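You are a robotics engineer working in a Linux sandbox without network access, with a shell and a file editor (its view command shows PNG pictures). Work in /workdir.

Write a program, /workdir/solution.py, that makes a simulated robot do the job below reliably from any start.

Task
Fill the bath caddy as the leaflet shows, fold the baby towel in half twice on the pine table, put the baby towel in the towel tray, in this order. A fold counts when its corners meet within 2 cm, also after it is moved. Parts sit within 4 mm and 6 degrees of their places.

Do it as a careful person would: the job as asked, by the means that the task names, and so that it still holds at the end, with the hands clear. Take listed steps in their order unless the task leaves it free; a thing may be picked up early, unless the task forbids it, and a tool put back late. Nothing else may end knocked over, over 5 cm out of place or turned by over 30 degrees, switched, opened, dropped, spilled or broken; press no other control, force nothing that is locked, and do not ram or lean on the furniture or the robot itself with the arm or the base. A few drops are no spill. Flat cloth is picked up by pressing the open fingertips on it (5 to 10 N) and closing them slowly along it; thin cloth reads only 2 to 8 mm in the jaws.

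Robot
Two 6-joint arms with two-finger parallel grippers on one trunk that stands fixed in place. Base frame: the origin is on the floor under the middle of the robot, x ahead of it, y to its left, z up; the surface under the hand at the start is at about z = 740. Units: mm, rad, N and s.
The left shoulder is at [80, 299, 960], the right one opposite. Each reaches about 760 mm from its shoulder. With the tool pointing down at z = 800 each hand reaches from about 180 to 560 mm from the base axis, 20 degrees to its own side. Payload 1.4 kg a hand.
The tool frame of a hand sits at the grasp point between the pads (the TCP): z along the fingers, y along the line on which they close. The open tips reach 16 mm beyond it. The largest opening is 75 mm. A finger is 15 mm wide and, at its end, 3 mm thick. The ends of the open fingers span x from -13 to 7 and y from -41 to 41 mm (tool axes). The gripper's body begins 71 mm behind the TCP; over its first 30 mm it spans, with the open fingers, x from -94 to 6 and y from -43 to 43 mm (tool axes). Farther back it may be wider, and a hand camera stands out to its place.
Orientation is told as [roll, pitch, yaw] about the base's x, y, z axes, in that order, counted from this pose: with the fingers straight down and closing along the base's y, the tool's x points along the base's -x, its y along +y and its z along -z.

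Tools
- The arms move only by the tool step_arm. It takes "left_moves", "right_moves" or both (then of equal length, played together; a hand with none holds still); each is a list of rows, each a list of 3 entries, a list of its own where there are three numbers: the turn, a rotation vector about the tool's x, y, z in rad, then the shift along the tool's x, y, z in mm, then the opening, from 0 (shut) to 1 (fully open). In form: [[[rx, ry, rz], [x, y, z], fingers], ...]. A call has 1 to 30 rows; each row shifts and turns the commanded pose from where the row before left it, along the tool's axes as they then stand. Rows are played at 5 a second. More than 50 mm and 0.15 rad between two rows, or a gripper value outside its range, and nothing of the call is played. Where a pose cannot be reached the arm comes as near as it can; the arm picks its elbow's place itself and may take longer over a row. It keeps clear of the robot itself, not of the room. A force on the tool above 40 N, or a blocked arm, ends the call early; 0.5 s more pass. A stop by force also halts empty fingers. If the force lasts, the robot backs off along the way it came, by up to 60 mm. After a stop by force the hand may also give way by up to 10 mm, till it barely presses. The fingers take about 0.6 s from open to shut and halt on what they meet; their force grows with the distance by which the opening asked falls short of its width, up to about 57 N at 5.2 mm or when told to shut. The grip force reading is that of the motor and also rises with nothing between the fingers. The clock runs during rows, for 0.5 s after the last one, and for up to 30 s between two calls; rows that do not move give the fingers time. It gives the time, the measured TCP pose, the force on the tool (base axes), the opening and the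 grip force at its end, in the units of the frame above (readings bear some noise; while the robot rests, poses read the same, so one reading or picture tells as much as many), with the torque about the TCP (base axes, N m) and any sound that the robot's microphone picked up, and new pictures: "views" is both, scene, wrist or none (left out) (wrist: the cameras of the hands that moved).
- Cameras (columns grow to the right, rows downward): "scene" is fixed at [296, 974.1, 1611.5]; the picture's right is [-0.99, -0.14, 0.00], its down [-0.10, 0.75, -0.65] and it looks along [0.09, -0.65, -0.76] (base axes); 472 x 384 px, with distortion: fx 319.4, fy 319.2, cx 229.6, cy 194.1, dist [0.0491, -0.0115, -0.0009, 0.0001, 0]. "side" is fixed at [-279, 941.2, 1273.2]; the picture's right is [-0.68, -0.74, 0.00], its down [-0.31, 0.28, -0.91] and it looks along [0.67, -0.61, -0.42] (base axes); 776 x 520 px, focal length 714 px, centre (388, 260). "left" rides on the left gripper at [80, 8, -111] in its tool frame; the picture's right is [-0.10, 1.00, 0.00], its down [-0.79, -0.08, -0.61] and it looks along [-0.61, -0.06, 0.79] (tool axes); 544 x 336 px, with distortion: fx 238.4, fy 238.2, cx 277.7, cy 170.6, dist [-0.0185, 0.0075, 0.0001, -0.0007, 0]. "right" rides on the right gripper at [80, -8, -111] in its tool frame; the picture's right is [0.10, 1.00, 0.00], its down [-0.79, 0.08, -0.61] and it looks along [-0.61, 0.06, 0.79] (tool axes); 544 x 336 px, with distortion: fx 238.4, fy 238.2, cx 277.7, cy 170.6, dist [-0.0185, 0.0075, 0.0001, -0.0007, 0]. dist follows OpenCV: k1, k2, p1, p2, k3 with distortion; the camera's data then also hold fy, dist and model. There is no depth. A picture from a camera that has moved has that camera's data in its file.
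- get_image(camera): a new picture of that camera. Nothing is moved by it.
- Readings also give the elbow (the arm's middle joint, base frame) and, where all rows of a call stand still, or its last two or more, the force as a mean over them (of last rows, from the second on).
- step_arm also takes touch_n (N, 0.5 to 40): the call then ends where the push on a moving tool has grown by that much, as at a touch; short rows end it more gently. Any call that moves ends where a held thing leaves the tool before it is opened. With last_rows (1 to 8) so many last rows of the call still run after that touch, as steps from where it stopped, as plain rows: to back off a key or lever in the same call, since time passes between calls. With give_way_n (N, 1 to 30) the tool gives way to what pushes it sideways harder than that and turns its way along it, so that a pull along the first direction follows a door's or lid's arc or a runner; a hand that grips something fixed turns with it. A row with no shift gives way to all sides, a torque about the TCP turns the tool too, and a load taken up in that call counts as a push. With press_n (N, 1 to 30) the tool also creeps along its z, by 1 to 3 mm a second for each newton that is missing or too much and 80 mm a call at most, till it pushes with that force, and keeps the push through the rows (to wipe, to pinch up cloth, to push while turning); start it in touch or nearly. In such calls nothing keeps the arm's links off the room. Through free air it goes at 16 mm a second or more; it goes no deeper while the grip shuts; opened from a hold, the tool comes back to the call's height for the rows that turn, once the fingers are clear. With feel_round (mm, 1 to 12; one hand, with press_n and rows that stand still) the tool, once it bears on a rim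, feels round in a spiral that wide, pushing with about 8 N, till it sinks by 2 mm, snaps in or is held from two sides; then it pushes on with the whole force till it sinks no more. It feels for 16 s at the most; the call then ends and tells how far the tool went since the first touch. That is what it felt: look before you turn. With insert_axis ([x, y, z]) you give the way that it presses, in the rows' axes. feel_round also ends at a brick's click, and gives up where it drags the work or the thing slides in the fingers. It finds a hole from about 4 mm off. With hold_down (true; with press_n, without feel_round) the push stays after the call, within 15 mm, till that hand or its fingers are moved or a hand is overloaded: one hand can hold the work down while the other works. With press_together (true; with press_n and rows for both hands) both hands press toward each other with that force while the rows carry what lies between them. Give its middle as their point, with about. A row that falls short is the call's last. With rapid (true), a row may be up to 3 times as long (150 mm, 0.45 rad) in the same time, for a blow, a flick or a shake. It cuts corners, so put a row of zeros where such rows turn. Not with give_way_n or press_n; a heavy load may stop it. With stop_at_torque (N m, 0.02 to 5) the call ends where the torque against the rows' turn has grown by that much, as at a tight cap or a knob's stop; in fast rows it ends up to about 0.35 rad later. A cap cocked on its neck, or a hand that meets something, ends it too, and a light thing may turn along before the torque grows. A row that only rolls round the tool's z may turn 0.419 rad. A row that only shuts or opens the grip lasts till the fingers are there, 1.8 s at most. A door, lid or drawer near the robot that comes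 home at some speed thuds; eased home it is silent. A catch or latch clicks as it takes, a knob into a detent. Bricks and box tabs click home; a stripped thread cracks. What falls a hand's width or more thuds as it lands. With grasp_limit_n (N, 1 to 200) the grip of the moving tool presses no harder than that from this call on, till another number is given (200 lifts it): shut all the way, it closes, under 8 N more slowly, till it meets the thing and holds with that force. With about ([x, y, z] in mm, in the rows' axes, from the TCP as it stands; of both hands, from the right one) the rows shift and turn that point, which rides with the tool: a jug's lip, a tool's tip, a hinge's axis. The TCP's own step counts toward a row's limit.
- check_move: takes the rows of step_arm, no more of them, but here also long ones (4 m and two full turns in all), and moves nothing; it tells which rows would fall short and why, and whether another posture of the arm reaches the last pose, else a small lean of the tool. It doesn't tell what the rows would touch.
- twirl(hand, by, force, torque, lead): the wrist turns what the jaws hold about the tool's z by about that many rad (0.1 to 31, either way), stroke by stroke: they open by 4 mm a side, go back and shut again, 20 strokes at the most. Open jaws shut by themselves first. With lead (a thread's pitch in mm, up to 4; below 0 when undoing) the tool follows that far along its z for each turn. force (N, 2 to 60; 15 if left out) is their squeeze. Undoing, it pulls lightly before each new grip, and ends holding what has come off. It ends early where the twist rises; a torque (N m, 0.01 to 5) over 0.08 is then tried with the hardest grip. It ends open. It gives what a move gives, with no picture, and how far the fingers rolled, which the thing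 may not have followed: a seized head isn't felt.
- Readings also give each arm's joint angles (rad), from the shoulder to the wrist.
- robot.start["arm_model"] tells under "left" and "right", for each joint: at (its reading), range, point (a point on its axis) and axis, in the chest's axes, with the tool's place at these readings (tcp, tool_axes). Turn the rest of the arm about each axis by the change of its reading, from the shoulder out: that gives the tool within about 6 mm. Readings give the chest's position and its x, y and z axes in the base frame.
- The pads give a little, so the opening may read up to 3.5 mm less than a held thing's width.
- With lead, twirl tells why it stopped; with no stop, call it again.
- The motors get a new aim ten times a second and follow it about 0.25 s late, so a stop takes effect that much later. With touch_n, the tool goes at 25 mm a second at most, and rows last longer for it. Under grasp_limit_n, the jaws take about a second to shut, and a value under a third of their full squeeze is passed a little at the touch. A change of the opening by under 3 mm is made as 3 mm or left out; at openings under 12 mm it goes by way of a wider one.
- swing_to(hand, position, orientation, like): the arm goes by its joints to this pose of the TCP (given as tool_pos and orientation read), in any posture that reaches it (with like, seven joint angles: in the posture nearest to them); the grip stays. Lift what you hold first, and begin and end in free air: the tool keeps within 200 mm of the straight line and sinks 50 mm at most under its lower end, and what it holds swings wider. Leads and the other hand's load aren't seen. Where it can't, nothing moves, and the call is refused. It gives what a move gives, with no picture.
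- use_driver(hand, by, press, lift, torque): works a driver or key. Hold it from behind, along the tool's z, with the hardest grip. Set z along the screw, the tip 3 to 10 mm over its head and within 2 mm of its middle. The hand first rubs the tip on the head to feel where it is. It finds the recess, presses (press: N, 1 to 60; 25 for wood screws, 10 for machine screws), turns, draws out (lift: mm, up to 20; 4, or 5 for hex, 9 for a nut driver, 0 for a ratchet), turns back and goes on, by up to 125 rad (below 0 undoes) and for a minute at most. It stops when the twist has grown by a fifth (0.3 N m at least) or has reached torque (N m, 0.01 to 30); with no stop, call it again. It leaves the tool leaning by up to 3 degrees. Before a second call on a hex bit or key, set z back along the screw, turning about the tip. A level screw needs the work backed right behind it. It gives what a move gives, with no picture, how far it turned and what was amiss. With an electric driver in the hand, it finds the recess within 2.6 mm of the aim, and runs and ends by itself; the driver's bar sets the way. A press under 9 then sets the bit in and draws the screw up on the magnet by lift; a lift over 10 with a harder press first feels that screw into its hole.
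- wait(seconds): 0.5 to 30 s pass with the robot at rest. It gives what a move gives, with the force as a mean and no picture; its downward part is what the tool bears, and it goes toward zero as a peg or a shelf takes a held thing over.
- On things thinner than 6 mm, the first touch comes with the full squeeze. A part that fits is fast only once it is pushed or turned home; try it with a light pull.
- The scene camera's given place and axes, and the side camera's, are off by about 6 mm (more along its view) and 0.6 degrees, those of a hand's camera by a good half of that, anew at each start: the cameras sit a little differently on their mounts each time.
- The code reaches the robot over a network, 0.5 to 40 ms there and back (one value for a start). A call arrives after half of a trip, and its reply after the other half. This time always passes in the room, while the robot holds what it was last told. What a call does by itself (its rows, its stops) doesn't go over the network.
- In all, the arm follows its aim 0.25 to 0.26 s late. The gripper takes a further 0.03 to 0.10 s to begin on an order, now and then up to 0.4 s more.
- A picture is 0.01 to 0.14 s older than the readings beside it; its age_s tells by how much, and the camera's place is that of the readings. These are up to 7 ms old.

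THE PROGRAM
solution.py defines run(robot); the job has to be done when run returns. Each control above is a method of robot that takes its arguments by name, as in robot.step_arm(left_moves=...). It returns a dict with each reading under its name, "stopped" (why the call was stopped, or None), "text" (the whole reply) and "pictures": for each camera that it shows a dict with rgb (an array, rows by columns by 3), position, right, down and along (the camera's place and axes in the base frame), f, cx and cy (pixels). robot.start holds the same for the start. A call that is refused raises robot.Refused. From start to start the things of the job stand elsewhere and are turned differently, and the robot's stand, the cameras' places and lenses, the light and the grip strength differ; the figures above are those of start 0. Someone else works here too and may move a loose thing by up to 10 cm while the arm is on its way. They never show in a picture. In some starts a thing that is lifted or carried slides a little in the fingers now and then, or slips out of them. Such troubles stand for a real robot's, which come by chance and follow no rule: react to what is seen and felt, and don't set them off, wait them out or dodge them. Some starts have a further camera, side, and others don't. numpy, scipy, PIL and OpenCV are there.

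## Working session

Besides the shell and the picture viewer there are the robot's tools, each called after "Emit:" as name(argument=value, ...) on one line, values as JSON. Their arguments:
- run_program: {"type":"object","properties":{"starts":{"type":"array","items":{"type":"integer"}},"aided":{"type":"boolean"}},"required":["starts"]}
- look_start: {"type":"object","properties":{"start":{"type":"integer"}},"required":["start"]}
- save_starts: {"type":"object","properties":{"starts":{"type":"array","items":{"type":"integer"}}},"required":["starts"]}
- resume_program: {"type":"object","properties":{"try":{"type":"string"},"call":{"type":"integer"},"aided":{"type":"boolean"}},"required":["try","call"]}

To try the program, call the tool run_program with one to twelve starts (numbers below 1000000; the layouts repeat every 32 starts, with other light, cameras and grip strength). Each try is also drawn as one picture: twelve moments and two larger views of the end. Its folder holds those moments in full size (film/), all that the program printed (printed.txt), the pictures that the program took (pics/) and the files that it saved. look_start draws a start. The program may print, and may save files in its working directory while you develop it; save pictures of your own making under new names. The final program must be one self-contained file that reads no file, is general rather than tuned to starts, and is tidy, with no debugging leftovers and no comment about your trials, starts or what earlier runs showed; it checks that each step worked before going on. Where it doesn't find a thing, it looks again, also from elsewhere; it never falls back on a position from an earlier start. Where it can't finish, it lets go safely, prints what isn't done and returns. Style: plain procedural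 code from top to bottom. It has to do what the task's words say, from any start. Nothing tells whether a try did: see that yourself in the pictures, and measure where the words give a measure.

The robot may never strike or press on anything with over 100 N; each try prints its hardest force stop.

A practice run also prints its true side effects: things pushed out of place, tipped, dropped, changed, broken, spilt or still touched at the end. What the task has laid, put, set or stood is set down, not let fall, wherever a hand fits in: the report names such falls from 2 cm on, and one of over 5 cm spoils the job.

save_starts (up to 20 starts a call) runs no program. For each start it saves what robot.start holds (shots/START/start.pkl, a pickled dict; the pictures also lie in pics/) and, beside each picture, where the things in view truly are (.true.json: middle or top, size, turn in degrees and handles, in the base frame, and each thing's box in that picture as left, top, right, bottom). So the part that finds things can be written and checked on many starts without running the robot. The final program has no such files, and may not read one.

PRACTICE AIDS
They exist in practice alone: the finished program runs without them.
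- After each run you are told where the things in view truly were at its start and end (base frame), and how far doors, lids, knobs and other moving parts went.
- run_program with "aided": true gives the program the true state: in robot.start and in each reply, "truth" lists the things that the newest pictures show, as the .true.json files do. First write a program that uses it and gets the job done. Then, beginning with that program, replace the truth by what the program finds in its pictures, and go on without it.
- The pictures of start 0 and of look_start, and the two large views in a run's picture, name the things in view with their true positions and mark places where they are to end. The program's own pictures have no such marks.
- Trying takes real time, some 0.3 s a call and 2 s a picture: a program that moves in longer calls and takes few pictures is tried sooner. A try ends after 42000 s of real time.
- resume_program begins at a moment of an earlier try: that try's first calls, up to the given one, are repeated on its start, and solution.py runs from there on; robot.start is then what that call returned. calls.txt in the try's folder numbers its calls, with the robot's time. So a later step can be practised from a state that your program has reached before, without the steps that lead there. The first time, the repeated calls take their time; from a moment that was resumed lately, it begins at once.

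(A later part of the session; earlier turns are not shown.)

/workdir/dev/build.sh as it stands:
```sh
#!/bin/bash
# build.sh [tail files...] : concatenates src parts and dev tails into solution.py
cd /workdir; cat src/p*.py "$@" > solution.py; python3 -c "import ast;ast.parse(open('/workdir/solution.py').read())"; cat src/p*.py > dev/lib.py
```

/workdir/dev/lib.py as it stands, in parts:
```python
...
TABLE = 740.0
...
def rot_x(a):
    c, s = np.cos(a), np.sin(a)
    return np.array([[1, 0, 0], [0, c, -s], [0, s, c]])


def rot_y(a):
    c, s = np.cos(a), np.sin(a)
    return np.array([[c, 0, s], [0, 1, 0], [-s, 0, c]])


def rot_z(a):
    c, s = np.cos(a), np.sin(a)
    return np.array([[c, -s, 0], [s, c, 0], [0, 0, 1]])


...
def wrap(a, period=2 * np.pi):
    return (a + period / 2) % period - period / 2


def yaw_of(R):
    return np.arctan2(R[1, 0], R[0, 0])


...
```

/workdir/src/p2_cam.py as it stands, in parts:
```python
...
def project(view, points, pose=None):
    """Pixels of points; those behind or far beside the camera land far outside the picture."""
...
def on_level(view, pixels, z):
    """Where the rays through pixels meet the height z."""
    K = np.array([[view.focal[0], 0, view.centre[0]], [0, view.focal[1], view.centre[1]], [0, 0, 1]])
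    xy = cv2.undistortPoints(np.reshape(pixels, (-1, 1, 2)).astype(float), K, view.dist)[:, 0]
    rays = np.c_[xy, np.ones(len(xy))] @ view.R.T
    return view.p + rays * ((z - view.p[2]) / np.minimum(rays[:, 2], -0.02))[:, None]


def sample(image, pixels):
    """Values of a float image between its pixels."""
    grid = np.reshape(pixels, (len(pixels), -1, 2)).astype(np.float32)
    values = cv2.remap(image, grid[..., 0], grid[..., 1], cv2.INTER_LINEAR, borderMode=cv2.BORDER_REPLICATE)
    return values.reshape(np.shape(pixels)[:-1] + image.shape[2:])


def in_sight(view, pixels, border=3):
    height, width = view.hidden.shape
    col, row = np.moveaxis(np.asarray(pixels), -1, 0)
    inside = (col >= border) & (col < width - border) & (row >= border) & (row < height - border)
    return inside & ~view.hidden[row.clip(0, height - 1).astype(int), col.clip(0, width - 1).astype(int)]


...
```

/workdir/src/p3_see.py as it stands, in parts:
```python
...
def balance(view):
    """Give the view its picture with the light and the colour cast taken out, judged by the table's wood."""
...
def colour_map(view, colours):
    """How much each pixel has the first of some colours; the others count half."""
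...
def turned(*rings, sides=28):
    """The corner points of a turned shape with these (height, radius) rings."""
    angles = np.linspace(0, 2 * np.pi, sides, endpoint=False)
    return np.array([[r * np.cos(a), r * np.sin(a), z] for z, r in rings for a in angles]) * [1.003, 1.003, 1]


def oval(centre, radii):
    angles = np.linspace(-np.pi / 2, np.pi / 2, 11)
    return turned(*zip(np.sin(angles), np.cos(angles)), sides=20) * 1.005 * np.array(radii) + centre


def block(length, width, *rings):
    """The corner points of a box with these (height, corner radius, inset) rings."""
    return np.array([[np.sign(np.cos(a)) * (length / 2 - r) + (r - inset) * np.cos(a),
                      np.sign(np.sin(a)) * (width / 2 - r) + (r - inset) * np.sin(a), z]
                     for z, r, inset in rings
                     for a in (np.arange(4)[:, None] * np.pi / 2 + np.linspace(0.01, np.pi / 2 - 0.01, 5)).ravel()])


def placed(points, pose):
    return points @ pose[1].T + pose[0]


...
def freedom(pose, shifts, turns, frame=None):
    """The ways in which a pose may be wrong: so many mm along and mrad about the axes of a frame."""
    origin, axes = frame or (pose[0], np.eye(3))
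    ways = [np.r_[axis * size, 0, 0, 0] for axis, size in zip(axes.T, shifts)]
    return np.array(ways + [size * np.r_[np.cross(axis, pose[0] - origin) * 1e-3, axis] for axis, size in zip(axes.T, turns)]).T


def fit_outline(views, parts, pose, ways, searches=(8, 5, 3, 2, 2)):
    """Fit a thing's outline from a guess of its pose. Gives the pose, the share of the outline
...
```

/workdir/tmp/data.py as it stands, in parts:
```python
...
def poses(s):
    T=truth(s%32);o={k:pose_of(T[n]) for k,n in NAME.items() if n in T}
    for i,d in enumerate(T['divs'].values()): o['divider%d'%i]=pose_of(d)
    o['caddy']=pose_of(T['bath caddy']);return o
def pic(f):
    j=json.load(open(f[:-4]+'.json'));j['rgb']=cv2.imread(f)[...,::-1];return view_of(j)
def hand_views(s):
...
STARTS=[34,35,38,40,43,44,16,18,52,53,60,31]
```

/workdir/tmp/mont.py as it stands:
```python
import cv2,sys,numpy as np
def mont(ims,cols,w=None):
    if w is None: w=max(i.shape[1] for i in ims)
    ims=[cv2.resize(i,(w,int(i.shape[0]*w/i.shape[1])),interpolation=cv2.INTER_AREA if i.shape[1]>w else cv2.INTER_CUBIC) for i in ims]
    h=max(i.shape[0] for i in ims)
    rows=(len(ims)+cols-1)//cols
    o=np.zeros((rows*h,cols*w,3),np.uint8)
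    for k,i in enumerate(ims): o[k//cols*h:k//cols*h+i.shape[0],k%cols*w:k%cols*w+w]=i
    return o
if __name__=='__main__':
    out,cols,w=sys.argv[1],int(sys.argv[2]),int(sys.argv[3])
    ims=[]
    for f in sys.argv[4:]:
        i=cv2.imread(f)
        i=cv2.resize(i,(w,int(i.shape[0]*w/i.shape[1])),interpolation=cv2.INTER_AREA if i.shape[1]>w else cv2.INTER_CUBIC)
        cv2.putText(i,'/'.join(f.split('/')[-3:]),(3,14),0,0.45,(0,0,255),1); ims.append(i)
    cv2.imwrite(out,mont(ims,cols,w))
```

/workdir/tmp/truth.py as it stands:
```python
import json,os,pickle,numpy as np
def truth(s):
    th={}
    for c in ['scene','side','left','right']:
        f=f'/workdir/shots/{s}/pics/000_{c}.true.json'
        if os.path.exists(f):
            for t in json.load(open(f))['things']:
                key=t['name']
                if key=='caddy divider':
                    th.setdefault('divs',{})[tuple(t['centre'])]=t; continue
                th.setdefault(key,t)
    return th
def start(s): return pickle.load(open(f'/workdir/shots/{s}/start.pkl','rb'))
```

View /workdir/tmp/b.png

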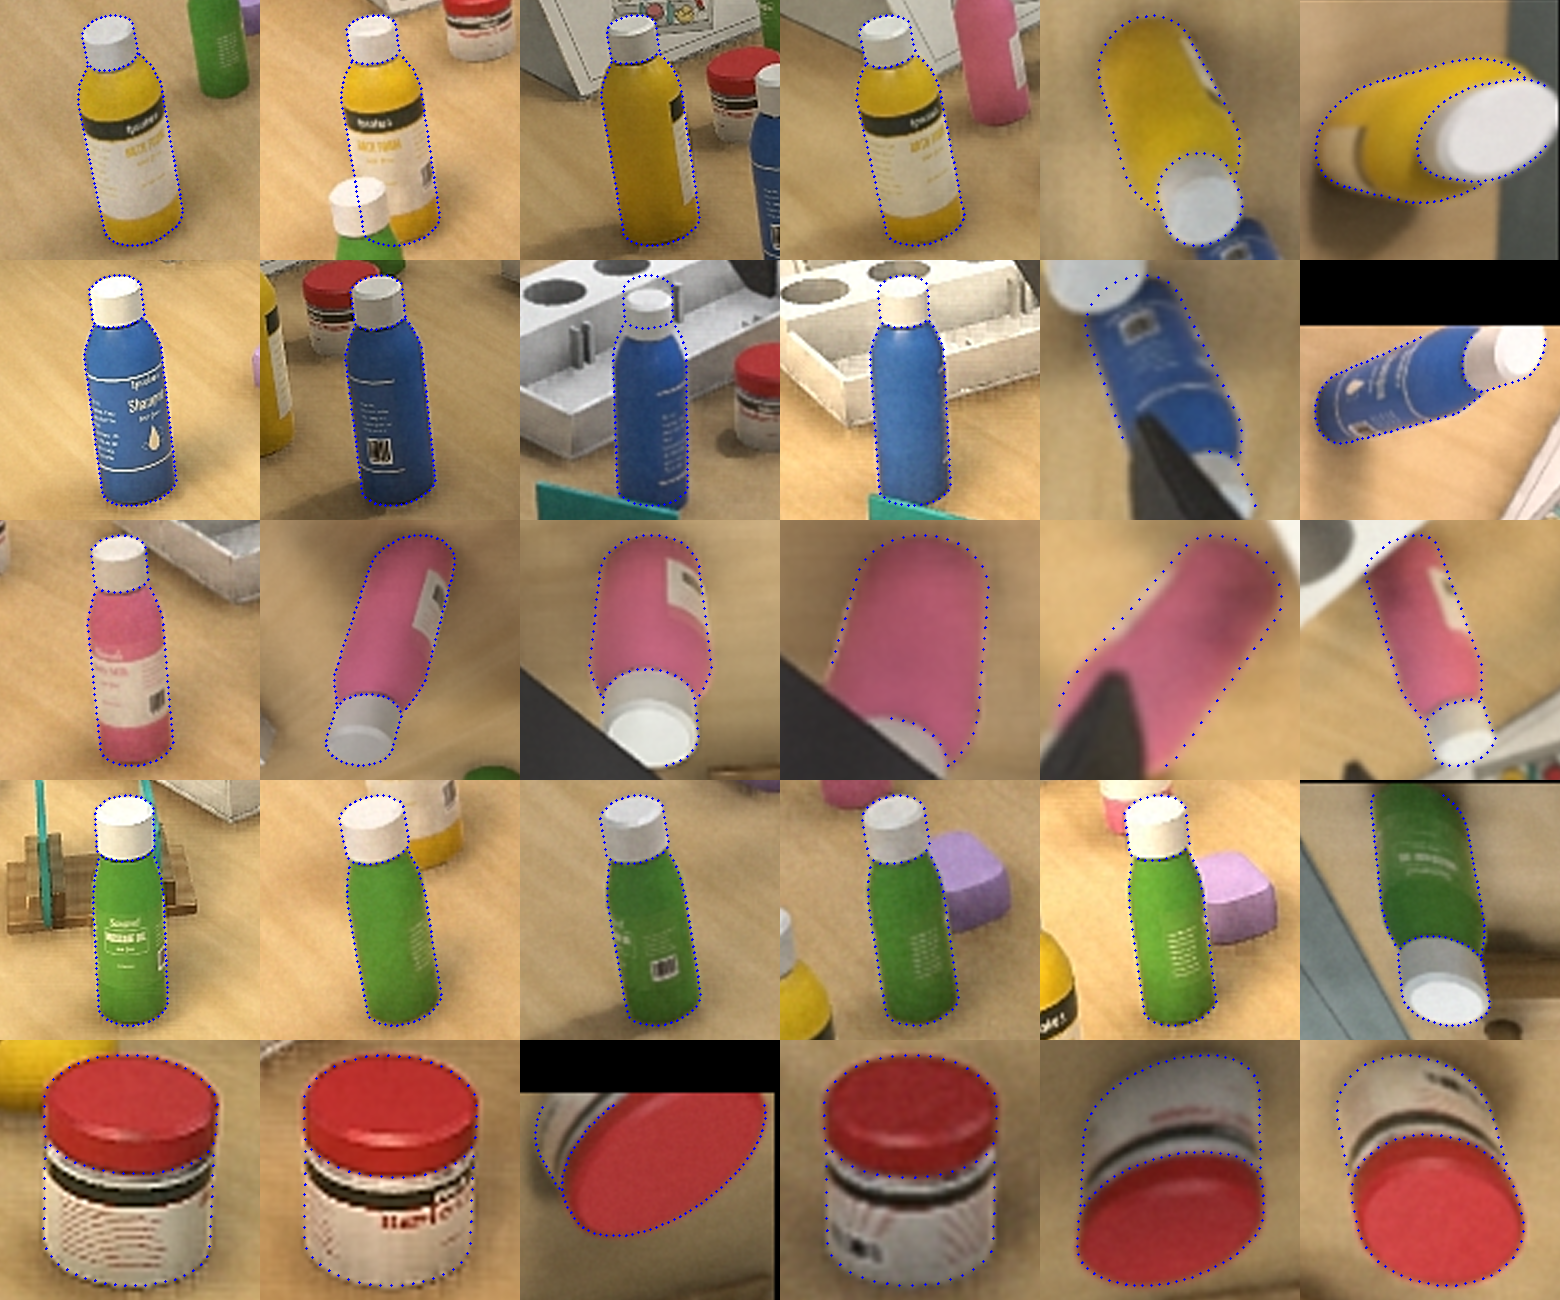

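View /workdir/tmp/a.png

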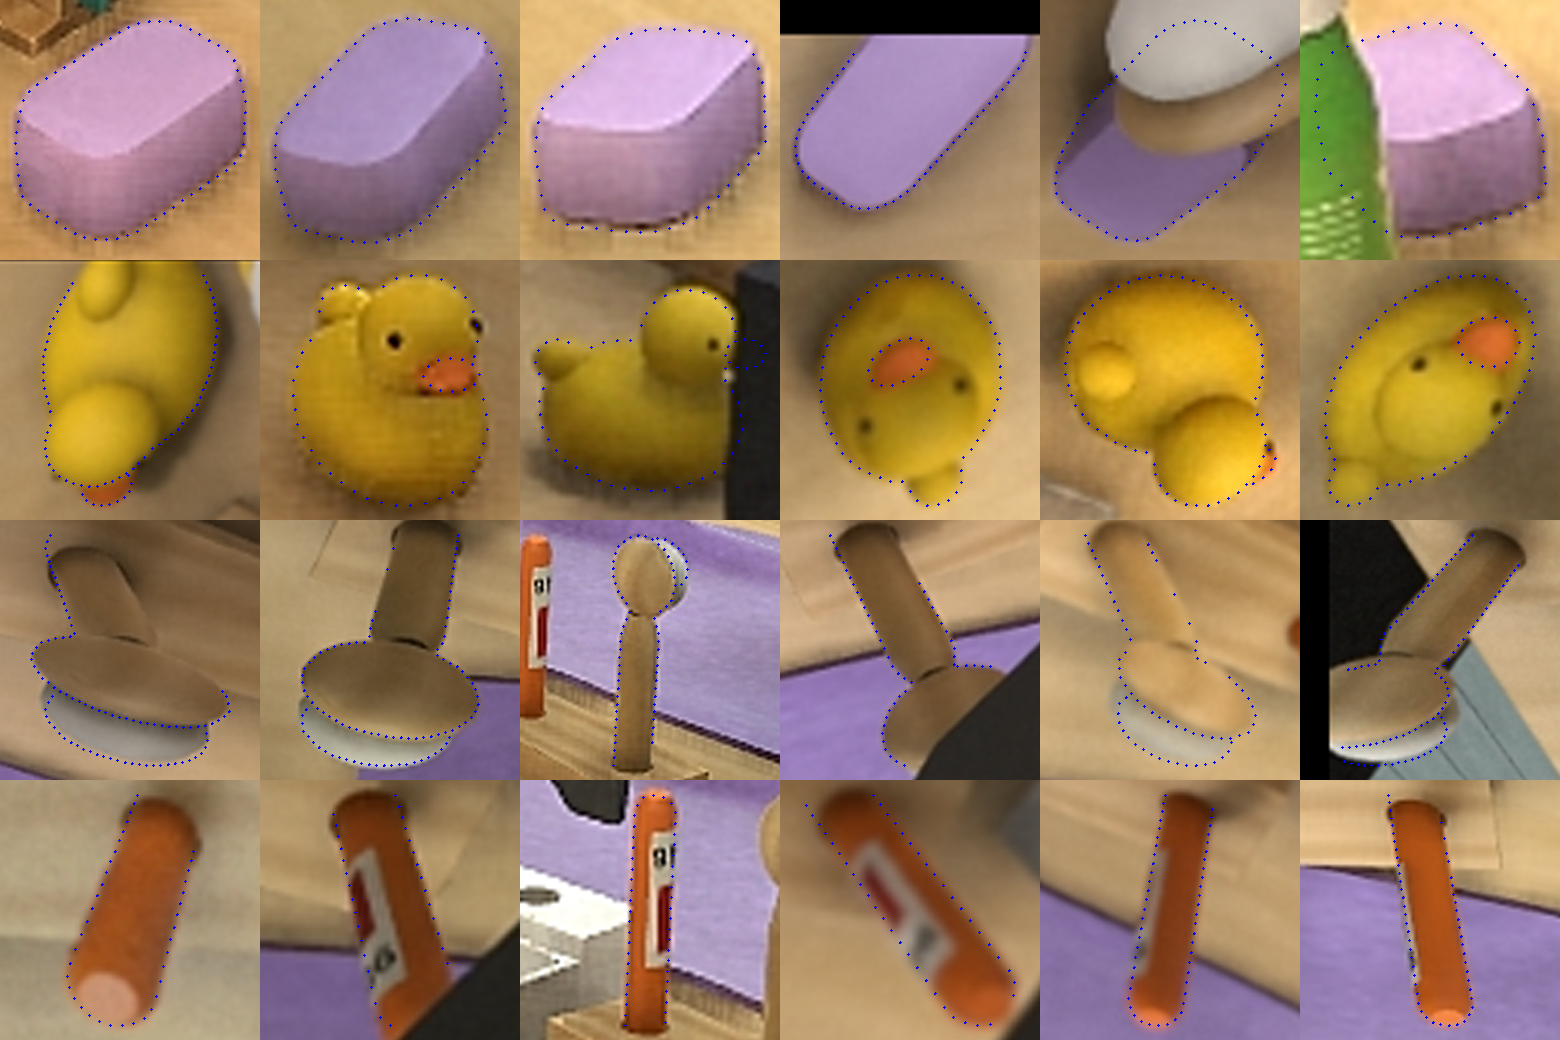

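```bash
cd /workdir
cat > src/p4_things.py <<'E'

# ------------------------------------------------------------------ the things
# Each has its frame at the middle of its foot. A solid is a rounded box: the x and y of
# its middle, its half length and width, its corner radius, its foot and its top. A grip
# is a point between the pads, the width there and the directions in which the jaws close.

FLOOR = 4.0
YAWS = 24
ANY_WAY, ACROSS_Y, ACROSS_X = range(YAWS), (0, YAWS // 2), (YAWS // 4, 3 * YAWS // 4)
ON_ITS_SIDE = [rot_x(np.pi / 2)]


def new_thing(name, place, parts, solids, grips, **traits):
    traits = dict(dict(alike=YAWS, rim=0.0, foot=0.0, depth=8.0, squeeze=15.0, fallen=ON_ITS_SIDE), **traits)
    return Record(name=name, place=np.array([*place, FLOOR]), parts=parts, solids=solids, grips=grips,
                  pose=None, placed=False, **traits)


def bottle(name, colours, x, r, h):
    body = turned((0, r - 1.5), (1.5, r), (h - 40, r), (h - 31, 0.73 * r + 2.7), (h - 23.5, 0.36 * r + 6.4), (h - 18, 9.7))
    return new_thing(name, (x, 40), [(body, colours), (turned((h - 18, 12), (h - 2, 12), (h, 10)), "white")],
                     [(0, 0, r, r, r, 0, h - 32), (0, 0, *[r / 2 + 6.5] * 3, 0, h - 22), (0, 0, 12, 12, 12, 0, h)],
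                     [((0, 0, h - 48), 2 * r, ANY_WAY), ((0, 0, h - 9), 24, ANY_WAY)], rim=40.0)


def divider(name, x):
    return new_thing(name, (x, -29), [(block(4, 74, (0, 0.3, 0), (46, 0.3, 0)), "teal")], [(0, 0, 2, 37, 0, 0, 46)],
                     [((0, 0, 37), 4, ACROSS_X)], alike=2, rim=40.0, foot=6.0, depth=7.0, squeeze=25.0, fallen=[rot_y(np.pi / 2)])


def leaflet_parts():
    """The things for the caddy, in the leaflet's order."""
    return [
        divider("first divider", -55), divider("second divider", 21),
        new_thing("soap", (-93, -29), [(block(52, 36, (0, 12, 1.5), (3, 12, 0.6), (12, 12, 0), (23, 12, 1.9)), "lilac")],
                  [(0, 0, 26, 18, 10, 0, 24)], [((0, 0, 17), 36, ACROSS_Y), ((0, 0, 20), 52, ACROSS_X)], alike=2, depth=11.0, squeeze=12.0),
        new_thing("cream jar", (-17, -29), [(turned((34, 22.7), (44, 22.7), (46, 20.5)), "red"), (turned((0, 22.2), (34, 22.2)), "white")],
                  [(0, 0, 23, 23, 23, 0, 47)], [((0, 0, 40), 46, ANY_WAY)], depth=10.0, fallen=[rot_x(np.pi / 2), rot_x(np.pi)]),
        new_thing("duck", (59, -29), [(np.maximum(oval((0, 0, 13.7), (25.5, 18.7, 18.4)), [-99, -99, 0]), "yellow"), (oval((11, 0, 37), [12] * 3), "yellow"),
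                                      (oval((-21.3, 0, 25.6), [5.6] * 3), "yellow"), (oval((25.3, 0, 34.8), (4.9, 5.8, 2.6)), "orange")],
                  [(0, 0, 26, 19, 19, 0, 27), (11, 0, 12, 12, 12, 0, 49)],
                  [((0, 0, 16), 37, ACROSS_Y), ((11, 0, 37), 24, [k for k in ANY_WAY if k % 12 not in (5, 6, 7)])],
                  alike=1, depth=10.0, squeeze=8.0, fallen=[rot_x(1.4), rot_x(-1.4)]),
        bottle("bath foam bottle", "yellow white", -101, 20, 125), bottle("shampoo bottle", "blue", -45, 18.5, 118),
        bottle("body milk bottle", "pink white", 11, 17, 108), bottle("massage oil bottle", "green", 67, 15, 98),
        new_thing("thermometer", (116, 37), [(turned((0, 6.25), (99, 6.25), (102.5, 5), (104, 3.5)), "orange")], [(0, 0, 6.5, 6.5, 6.5, 0, 104)],
                  [((0, 0, 60), 13, ANY_WAY), ((0, 0, 88), 13, ANY_WAY)], rim=40.0, foot=5.0, depth=10.0),
        new_thing("hairbrush", (116, -35), [(oval((8.5, 0, 106), (7.4, 13, 10.5)), "white"), (oval((0, 0, 104), (6.2, 15.7, 15.7)), "beech"),
                                            (turned((0, 7.25), (80, 7.25), (88, 4.8)), "beech")],
                  [(0, 0, 7.5, 7.5, 7.5, 0, 88), (4, 0, 11, 15, 6, 88, 120)], [((3.5, 0, 104), 20, ACROSS_X)],
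                  alike=1, rim=40.0, foot=5.0, depth=6.0, fallen=[rot_y(-np.pi / 2), rot_y(np.pi / 2)])]


CADDY_SOLIDS = [(0, 40, 133, 31, 0, 0, 40), (115, 0, 18, 71, 0, 0, 40), (0, -69, 133, 2, 0, 0, 33), (-131, 0, 2, 71, 0, 0, 33),
                (0, 0, 133, 71, 0, 0, FLOOR)] + [(x, y, 7, 3.5, 0, 0, 33) for x in (-55, 21) for y in (-63.5, 5.5)]
LEAFLET_SHEET = np.array([[x, y, z] for x, z in ((0, 0), (193, 265)) for y in (-210, 210)], float)


def is_upright(pose):
    return pose[1][2, 2] > 0.97


def probe_scores(views, probes, spots, turn):
    """How well points of known colours bear out each of some places, for a thing turned so."""
    total, count = np.zeros(len(spots)), np.full(len(spots), 0.4)
    for view in views:
        for points, colours in probes:
            pixels = project(view, spots[:, None] + points @ turn.T).reshape(len(spots), -1, 2)
            seen = in_sight(view, pixels) / (len(points) * len(probes))
            total += (sample(colour_map(view, colours), pixels) * seen).sum(1)
            count += seen.sum(1)
    return total / count


def grid(centre, half_x, half_y, step):
    return centre + np.array([[x, y, 0] for x in np.arange(-half_x, half_x + 1, step) for y in np.arange(-half_y, half_y + 1, step)])


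def colour_spots(views, thing, height):
    """Places on the table near which the pictures show a patch of the thing's colour, of about its size."""
    points, colours = thing.parts[0]
    size = np.sort(np.ptp(points, axis=0))[1:].prod()
    spots = []
    for view in views:
        patch = (colour_map(view, colours.split()[0]) > 0.5) & ~view.hidden
        _, _, stats, middles = cv2.connectedComponentsWithStats(cv2.morphologyEx(np.uint8(patch), cv2.MORPH_OPEN, np.ones((2, 2))))
        for area, spot in zip(stats[1:, 4], on_level(view, middles, TABLE + height)[1:]):
            share = area * (np.linalg.norm(spot - view.p) / view.focal[0]) ** 2 / size
            if area > 14 and 0.06 < share < 5 and 130 < spot[0] < 860 and -150 < spot[1] < 1000:
                spots.append((min(share, 1), spot))
    chosen = []
    for _, spot in sorted(spots, key=lambda item: -item[0]):
        if all(np.linalg.norm(spot - other) > 30 for other in chosen):
            chosen.append(spot)
    return chosen[:12]


def search_thing(views, thing, tip):
    """The best fit of a thing anywhere on the table, standing (tip is no turn) or tipped over, or None."""
    standing = tip[2, 2] > 0.9
    lift = thing.foot if standing else -min((points @ tip.T)[:, 2].min() for points, _ in thing.parts)
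    middle = tip @ thing.parts[0][0].mean(0)
    random = np.random.default_rng(0)
    probes = [(0.7 * points[random.choice(len(points), 16)] + 0.3 * points.mean(0), colours) for points, colours in thing.parts]
    yaws = np.arange(0, 2 * np.pi / (thing.alike if standing else 1) - 0.01, 2 * np.pi / YAWS)
    guesses = []
    for spot in colour_spots(views, thing, lift + middle[2]):
        options = []
        for turn in (rot_z(yaw) @ tip for yaw in yaws):
            spots = grid(np.r_[(spot - turn @ tip.T @ middle)[:2], TABLE + lift], *[24 if len(yaws) > 1 else 48] * 2, 4)
            scores = probe_scores(views, probes, spots, turn)
            options.append((scores.max(), (spots[scores.argmax()], turn)))
        guesses += sorted(options, key=lambda item: -item[0])[:3]
    tilt = 5 if standing else 150
    fits = [fit_outline(views, thing.parts, pose, freedom(pose, [10, 10, 1.5 if standing else 5], [tilt, tilt, 250]))
            for score, pose in sorted(guesses, key=lambda item: -item[0])[:8] if score > 0.3]
    return max(fits, key=lambda fit: fit[1] * min(fit[2], 100), default=None)


def find_leaflet(views):
    """The pose of the leaflet's foot: white above it, wood before and beside it."""
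    margin = [[0.73 * z, y, z] for z in (7, 14) for y in range(-200, 201, 25)] + [[0.73 * z, y, z] for z in (40, 80, 120) for y in (-203, 203)]
    wood = [[-9, y, 0] for y in range(-200, 201, 25)] + [[x, y, 0] for x in (0, 5, 10, 15) for y in (-222, 222)]
    probes = [(np.array(margin, float), "white"), (np.array(wood, float), "pine")]
    spots = grid(np.array([700, 400, TABLE]), 200, 300, 10)
    scores = [(probe_scores(views, probes, spots, rot_z(yaw)), yaw) for yaw in np.radians(np.arange(-36, 37, 3))]
    best, yaw = max(scores, key=lambda item: item[0].max())
    return (spots[best.argmax()], rot_z(yaw)), best.max()
E
dev/build.sh; cat > tmp/z4.py <<'E'
from data import *
from mont import mont
import time
KEY=dict(zip(['divider0','divider1','soap','jar','duck','yellow','blue','pink','green','thermometer','brush'],leaflet_parts()))
ims=[]
for s in map(int,sys.argv[1:]):
    P=poses(s);V=[balance(v) for v in hand_views(s)];V=V[-2:]+V[:5:2] ;t0=time.time();o=[]
    for k,t in KEY.items():
        if k=='divider1' or k not in P: continue
        vis=sum(in_sight(v,project(v,P[k][0]+[0,0,25]),10)[0] for v in V)
        f=search_thing(V,t,np.eye(3))
        if f is None: o.append('%s(%d) none'%(k,vis));continue
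        if k=='divider0' and np.linalg.norm(f[0][0]-P['divider1'][0])<20:k='divider1'
        e=f[0][0]-P[k][0];o.append('%s(%d) %.0f,%.0f,%.1f %s s%.2f n%d'%(k[:5],vis,*e,'' if t.alike>2 else 'y%.0f'%np.degrees(wrap(yaw_of(f[0][1])-yaw_of(P[k][1]),2*np.pi/t.alike)),f[1],f[2]))
    t1=time.time();lf,sc=find_leaflet(V)
    print(s,'%.0fs %.0fs'%(t1-t0,time.time()-t1),' | '.join(o),'LEAF',lf[0][:2],round(np.degrees(yaw_of(lf[1]))),round(sc,2))
    v=pic('/workdir/shots/%d/pics/000_scene.png'%(s%32));im=v.rgb[...,::-1].copy();cv2.polylines(im,[np.int32(project(v,placed(LEAFLET_SHEET[[0,1,3,2]],lf)))],True,(0,0,255));ims.append(im)
cv2.imwrite('/workdir/tmp/a.png',mont(ims,4,400))
E
cd tmp; python3 z4.py 34 35 38 40 43 44 16 18 52 53 60 31
```

```text
34 3s 2s divid(0) 5,3,-0.1 y-4 s0.52 n84 | soap(0) none | jar(0) 472,-85,1.5  s0.31 n240 | duck(1) 2,2,0.3 y-1 s1.00 n58 | yello(2) 5,-1,0.5  s0.81 n161 | blue(1) 7,1,0.3  s0.83 n65 | pink(2) 3,-3,1.0  s0.62 n245 | green(0) none | therm(2) -1,1,-0.1  s0.65 n164 | brush(2) -1,1,0.8 y-2 s0.72 n176 LEAF [760. 380.] 0 0.85
35 3s 1s divid(0) 6,13,-0.0 y-34 s0.48 n15 | soap(0) 3,-1,-1.4 y-0 s0.95 n62 | jar(2) 2,1,0.9  s0.63 n98 | duck(2) 1,-1,1.0 y-1 s0.89 n94 | yellow(0) none | blue(2) 3,1,0.4  s0.88 n166 | pink(1) 2,1,-0.3  s0.76 n94 | green(0) none | therm(3) 3,1,-0.0  s0.68 n199 | brush(2) 3,-1,1.2 y-1 s0.65 n226 LEAF [690. 210.] 9 0.86
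38 3s 1s divider0(0) none | soap(1) -2,-0,0.5 y1 s0.99 n42 | jar(3) 1,1,2.2  s0.86 n222 | duck(2) -1,1,1.0 y0 s0.96 n91 | yello(4) -1,3,0.6  s0.86 n296 | blue(3) -0,2,-0.2  s0.66 n185 | pink(2) -2,2,0.3  s0.72 n93 | green(3) -1,3,-0.1  s0.97 n200 | therm(2) 1,0,0.1  s0.63 n124 | brush(1) 1,-0,0.6 y149 s0.48 n187 LEAF [730. 390.] 6 0.9
40 3s 1s divid(1) 3,1,-1.4 y2 s0.66 n115 | soap(3) 4,1,-1.0 y0 s0.75 n200 | jar(1) 2,8,-0.4  s0.88 n56 | duck(1) 3,2,-1.7 y1 s0.98 n88 | yello(1) 0,3,0.2  s0.84 n62 | blue(2) 3,4,0.1  s0.90 n139 | pink(3) 3,2,0.6  s0.97 n265 | green(2) 2,1,0.7  s0.93 n136 | therm(3) 4,1,-0.5  s0.59 n149 | brush(3) 5,1,2.1 y0 s0.66 n263 LEAF [840. 460.] 0 0.9
43 3s 1s divider0(0) none | soap(2) 21,-459,1.6 y79 s0.30 n138 | jar(1) 1,-2,1.3  s0.69 n236 | duck(2) -1,0,1.2 y-0 s0.79 n113 | yello(2) -1,-0,-0.1  s0.50 n183 | blue(2) -4,1,0.5  s0.62 n151 | pink(0) none | green(3) 3,-1,-0.4  s0.78 n187 | therm(4) 3,-2,-0.7  s0.61 n223 | brush(3) 3,-2,1.7 y1 s0.67 n327 LEAF [780. 370.] 12 0.84
44 3s 1s divid(1) -4,-3,-0.6 y4 s0.57 n69 | soap(0) 225,-471,0.6 y-34 s0.34 n85 | jar(2) -2,0,1.6  s0.81 n148 | duck(2) -3,-1,-0.5 y-1 s0.90 n99 | yello(3) -3,4,0.1  s0.68 n127 | blue(1) none | pink(0) none | green(3) -1,3,0.3  s0.85 n220 | therm(2) 1,-1,-0.6  s0.57 n146 | brush(1) 1,-2,1.3 y1 s0.69 n154 LEAF [610. 520.] -6 0.73
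16 3s 1s divid(1) 3,-0,-0.2 y-0 s0.67 n90 | soap(2) 2,0,-0.3 y-0 s0.94 n117 | jar(2) 0,1,1.8  s0.91 n190 | duck(0) 399,194,-0.3 y-155 s0.24 n88 | yello(3) 17,5,-1.2  s0.59 n194 | blue(4) 5,0,-0.4  s0.79 n175 | pink(4) 3,0,0.2  s0.74 n255 | green(5) 2,-2,0.4  s0.72 n281 | thermometer(0) none | brush(0) 228,402,0.2 y74 s0.18 n254 LEAF [740. 400.] 0 0.81
18 3s 1s divid(2) 0,2,-0.2 y3 s0.63 n117 | soap(0) 305,-486,0.0 y-84 s0.18 n95 | jar(0) 507,-100,1.0  s0.38 n194 | duck(0) 343,286,-0.5 y-120 s0.56 n91 | yello(3) 2,3,0.1  s0.78 n176 | blue(1) 3,3,0.1  s0.85 n126 | pink(2) 2,2,0.8  s0.80 n161 | green(4) 4,1,0.1  s0.69 n379 | therm(1) 4,0,-0.2  s0.53 n100 | brush(0) 230,294,-0.7 y69 s0.32 n114 LEAF [700. 440.] 9 0.91
52 3s 1s divid(1) 5,1,-1.1 y-0 s0.67 n88 | soap(2) -225,-555,0.3 y-84 s0.49 n69 | jar(1) 5,0,2.0  s0.82 n108 | duck(4) 4,0,0.2 y-0 s0.96 n218 | yello(2) 6,-0,0.7  s0.85 n195 | blue(2) 8,-0,-0.0  s0.90 n148 | pink(2) 7,-3,1.0  s0.93 n100 | green(1) 4,2,0.1  s0.71 n206 | therm(2) 3,0,-0.1  s0.72 n161 | brush(2) 4,2,1.8 y-4 s0.64 n185 LEAF [680. 180.] -3 0.81
53 3s 1s divider0(0) none | soap(2) -4,1,0.3 y1 s0.55 n100 | jar(2) 0,-4,0.6  s0.83 n164 | duck(5) -0,2,0.1 y-1 s0.74 n185 | yello(0) 296,-442,0.6  s0.31 n314 | blue(3) -1,1,0.4  s0.62 n275 | pink(0) none | green(2) -4,5,0.0  s0.59 n133 | therm(2) 0,-2,0.1  s0.61 n107 | brush(2) 1,-1,0.7 y27 s0.47 n183 LEAF [670. 290.] -6 0.81
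60 2s 1s divider0(0) none | soap(2) 4,1,0.1 y-1 s0.87 n117 | jar(4) 4,-0,1.4  s0.82 n245 | duck(0) none | yellow(0) none | blue(2) 6,2,-0.2  s0.76 n168 | pink(1) -8,-60,0.1  s0.27 n79 | green(4) 2,-0,0.3  s0.72 n228 | therm(2) 2,1,-0.4  s0.62 n154 | brush(2) 2,2,2.0 y-0 s0.65 n241 LEAF [670. 410.] -3 0.83
31 3s 1s divid(2) 4,3,-0.4 y-1 s0.52 n160 | soap(3) 2,-1,1.1 y-1 s0.80 n140 | jar(0) 546,-209,-0.1  s0.23 n153 | duck(2) 2,2,0.4 y-1 s0.74 n128 | yello(3) 5,-1,0.8  s0.58 n208 | blue(0) none | pink(3) 3,1,0.6  s0.51 n211 | green(0) none | therm(4) 2,2,-0.4  s0.61 n185 | brush(1) 304,135,0.3 y79 s0.22 n181 LEAF [820. 400.] 6 0.79
```

View /workdir/tmp/a.png

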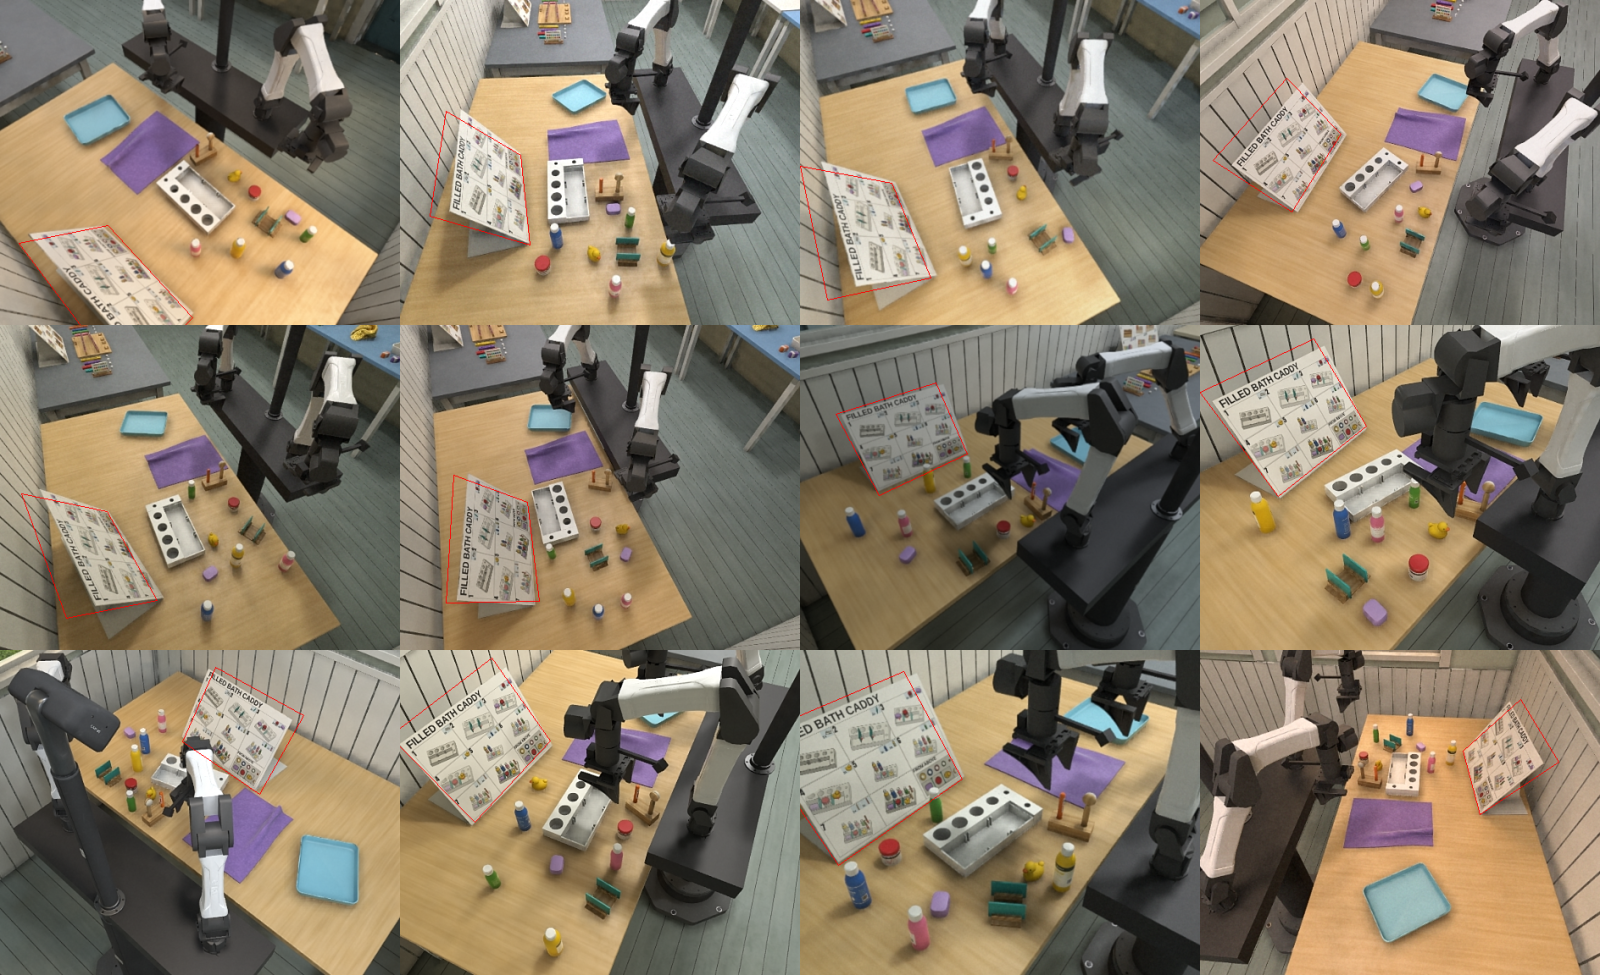

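```bash
cd /workdir && ls . src dev tmp | head -150
```

```text
.:
dev
pics
runs
shots
solution.py
src
start0
tmp

dev:
__pycache__
arm0.py
build.sh
cadfit.py
cam0.py
cloth.py
common.py
errfit.py
kin.py
lib.py
t_cal.py
t_err.py
t_err2.py
t_err3.py
tail_geo.py
tail_nudge.py
tail_x.py

src:
p0_head.py
p1_arm.py
p2_cam.py
p3_see.py
p4_things.py

tmp:
a.png
b.png
cad.pkl
crop.sh
data.py
hv16.pkl
hv18.pkl
hv31.pkl
hv34.pkl
hv35.pkl
hv38.pkl
hv40.pkl
hv43.pkl
hv44.pkl
hv52.pkl
hv53.pkl
hv60.pkl
k0.py
last.sh
mont.py
shapefit.py
t1.py
t2.py
t3.py
t4.py
t5.py
t6.py
t7.py
t8.py
t9.py
truth.py
x_diag.py
x_fold1.py
x_fold2.py
x_nearfar.py
z1.py
z2.py
z3.py
z4.py
```

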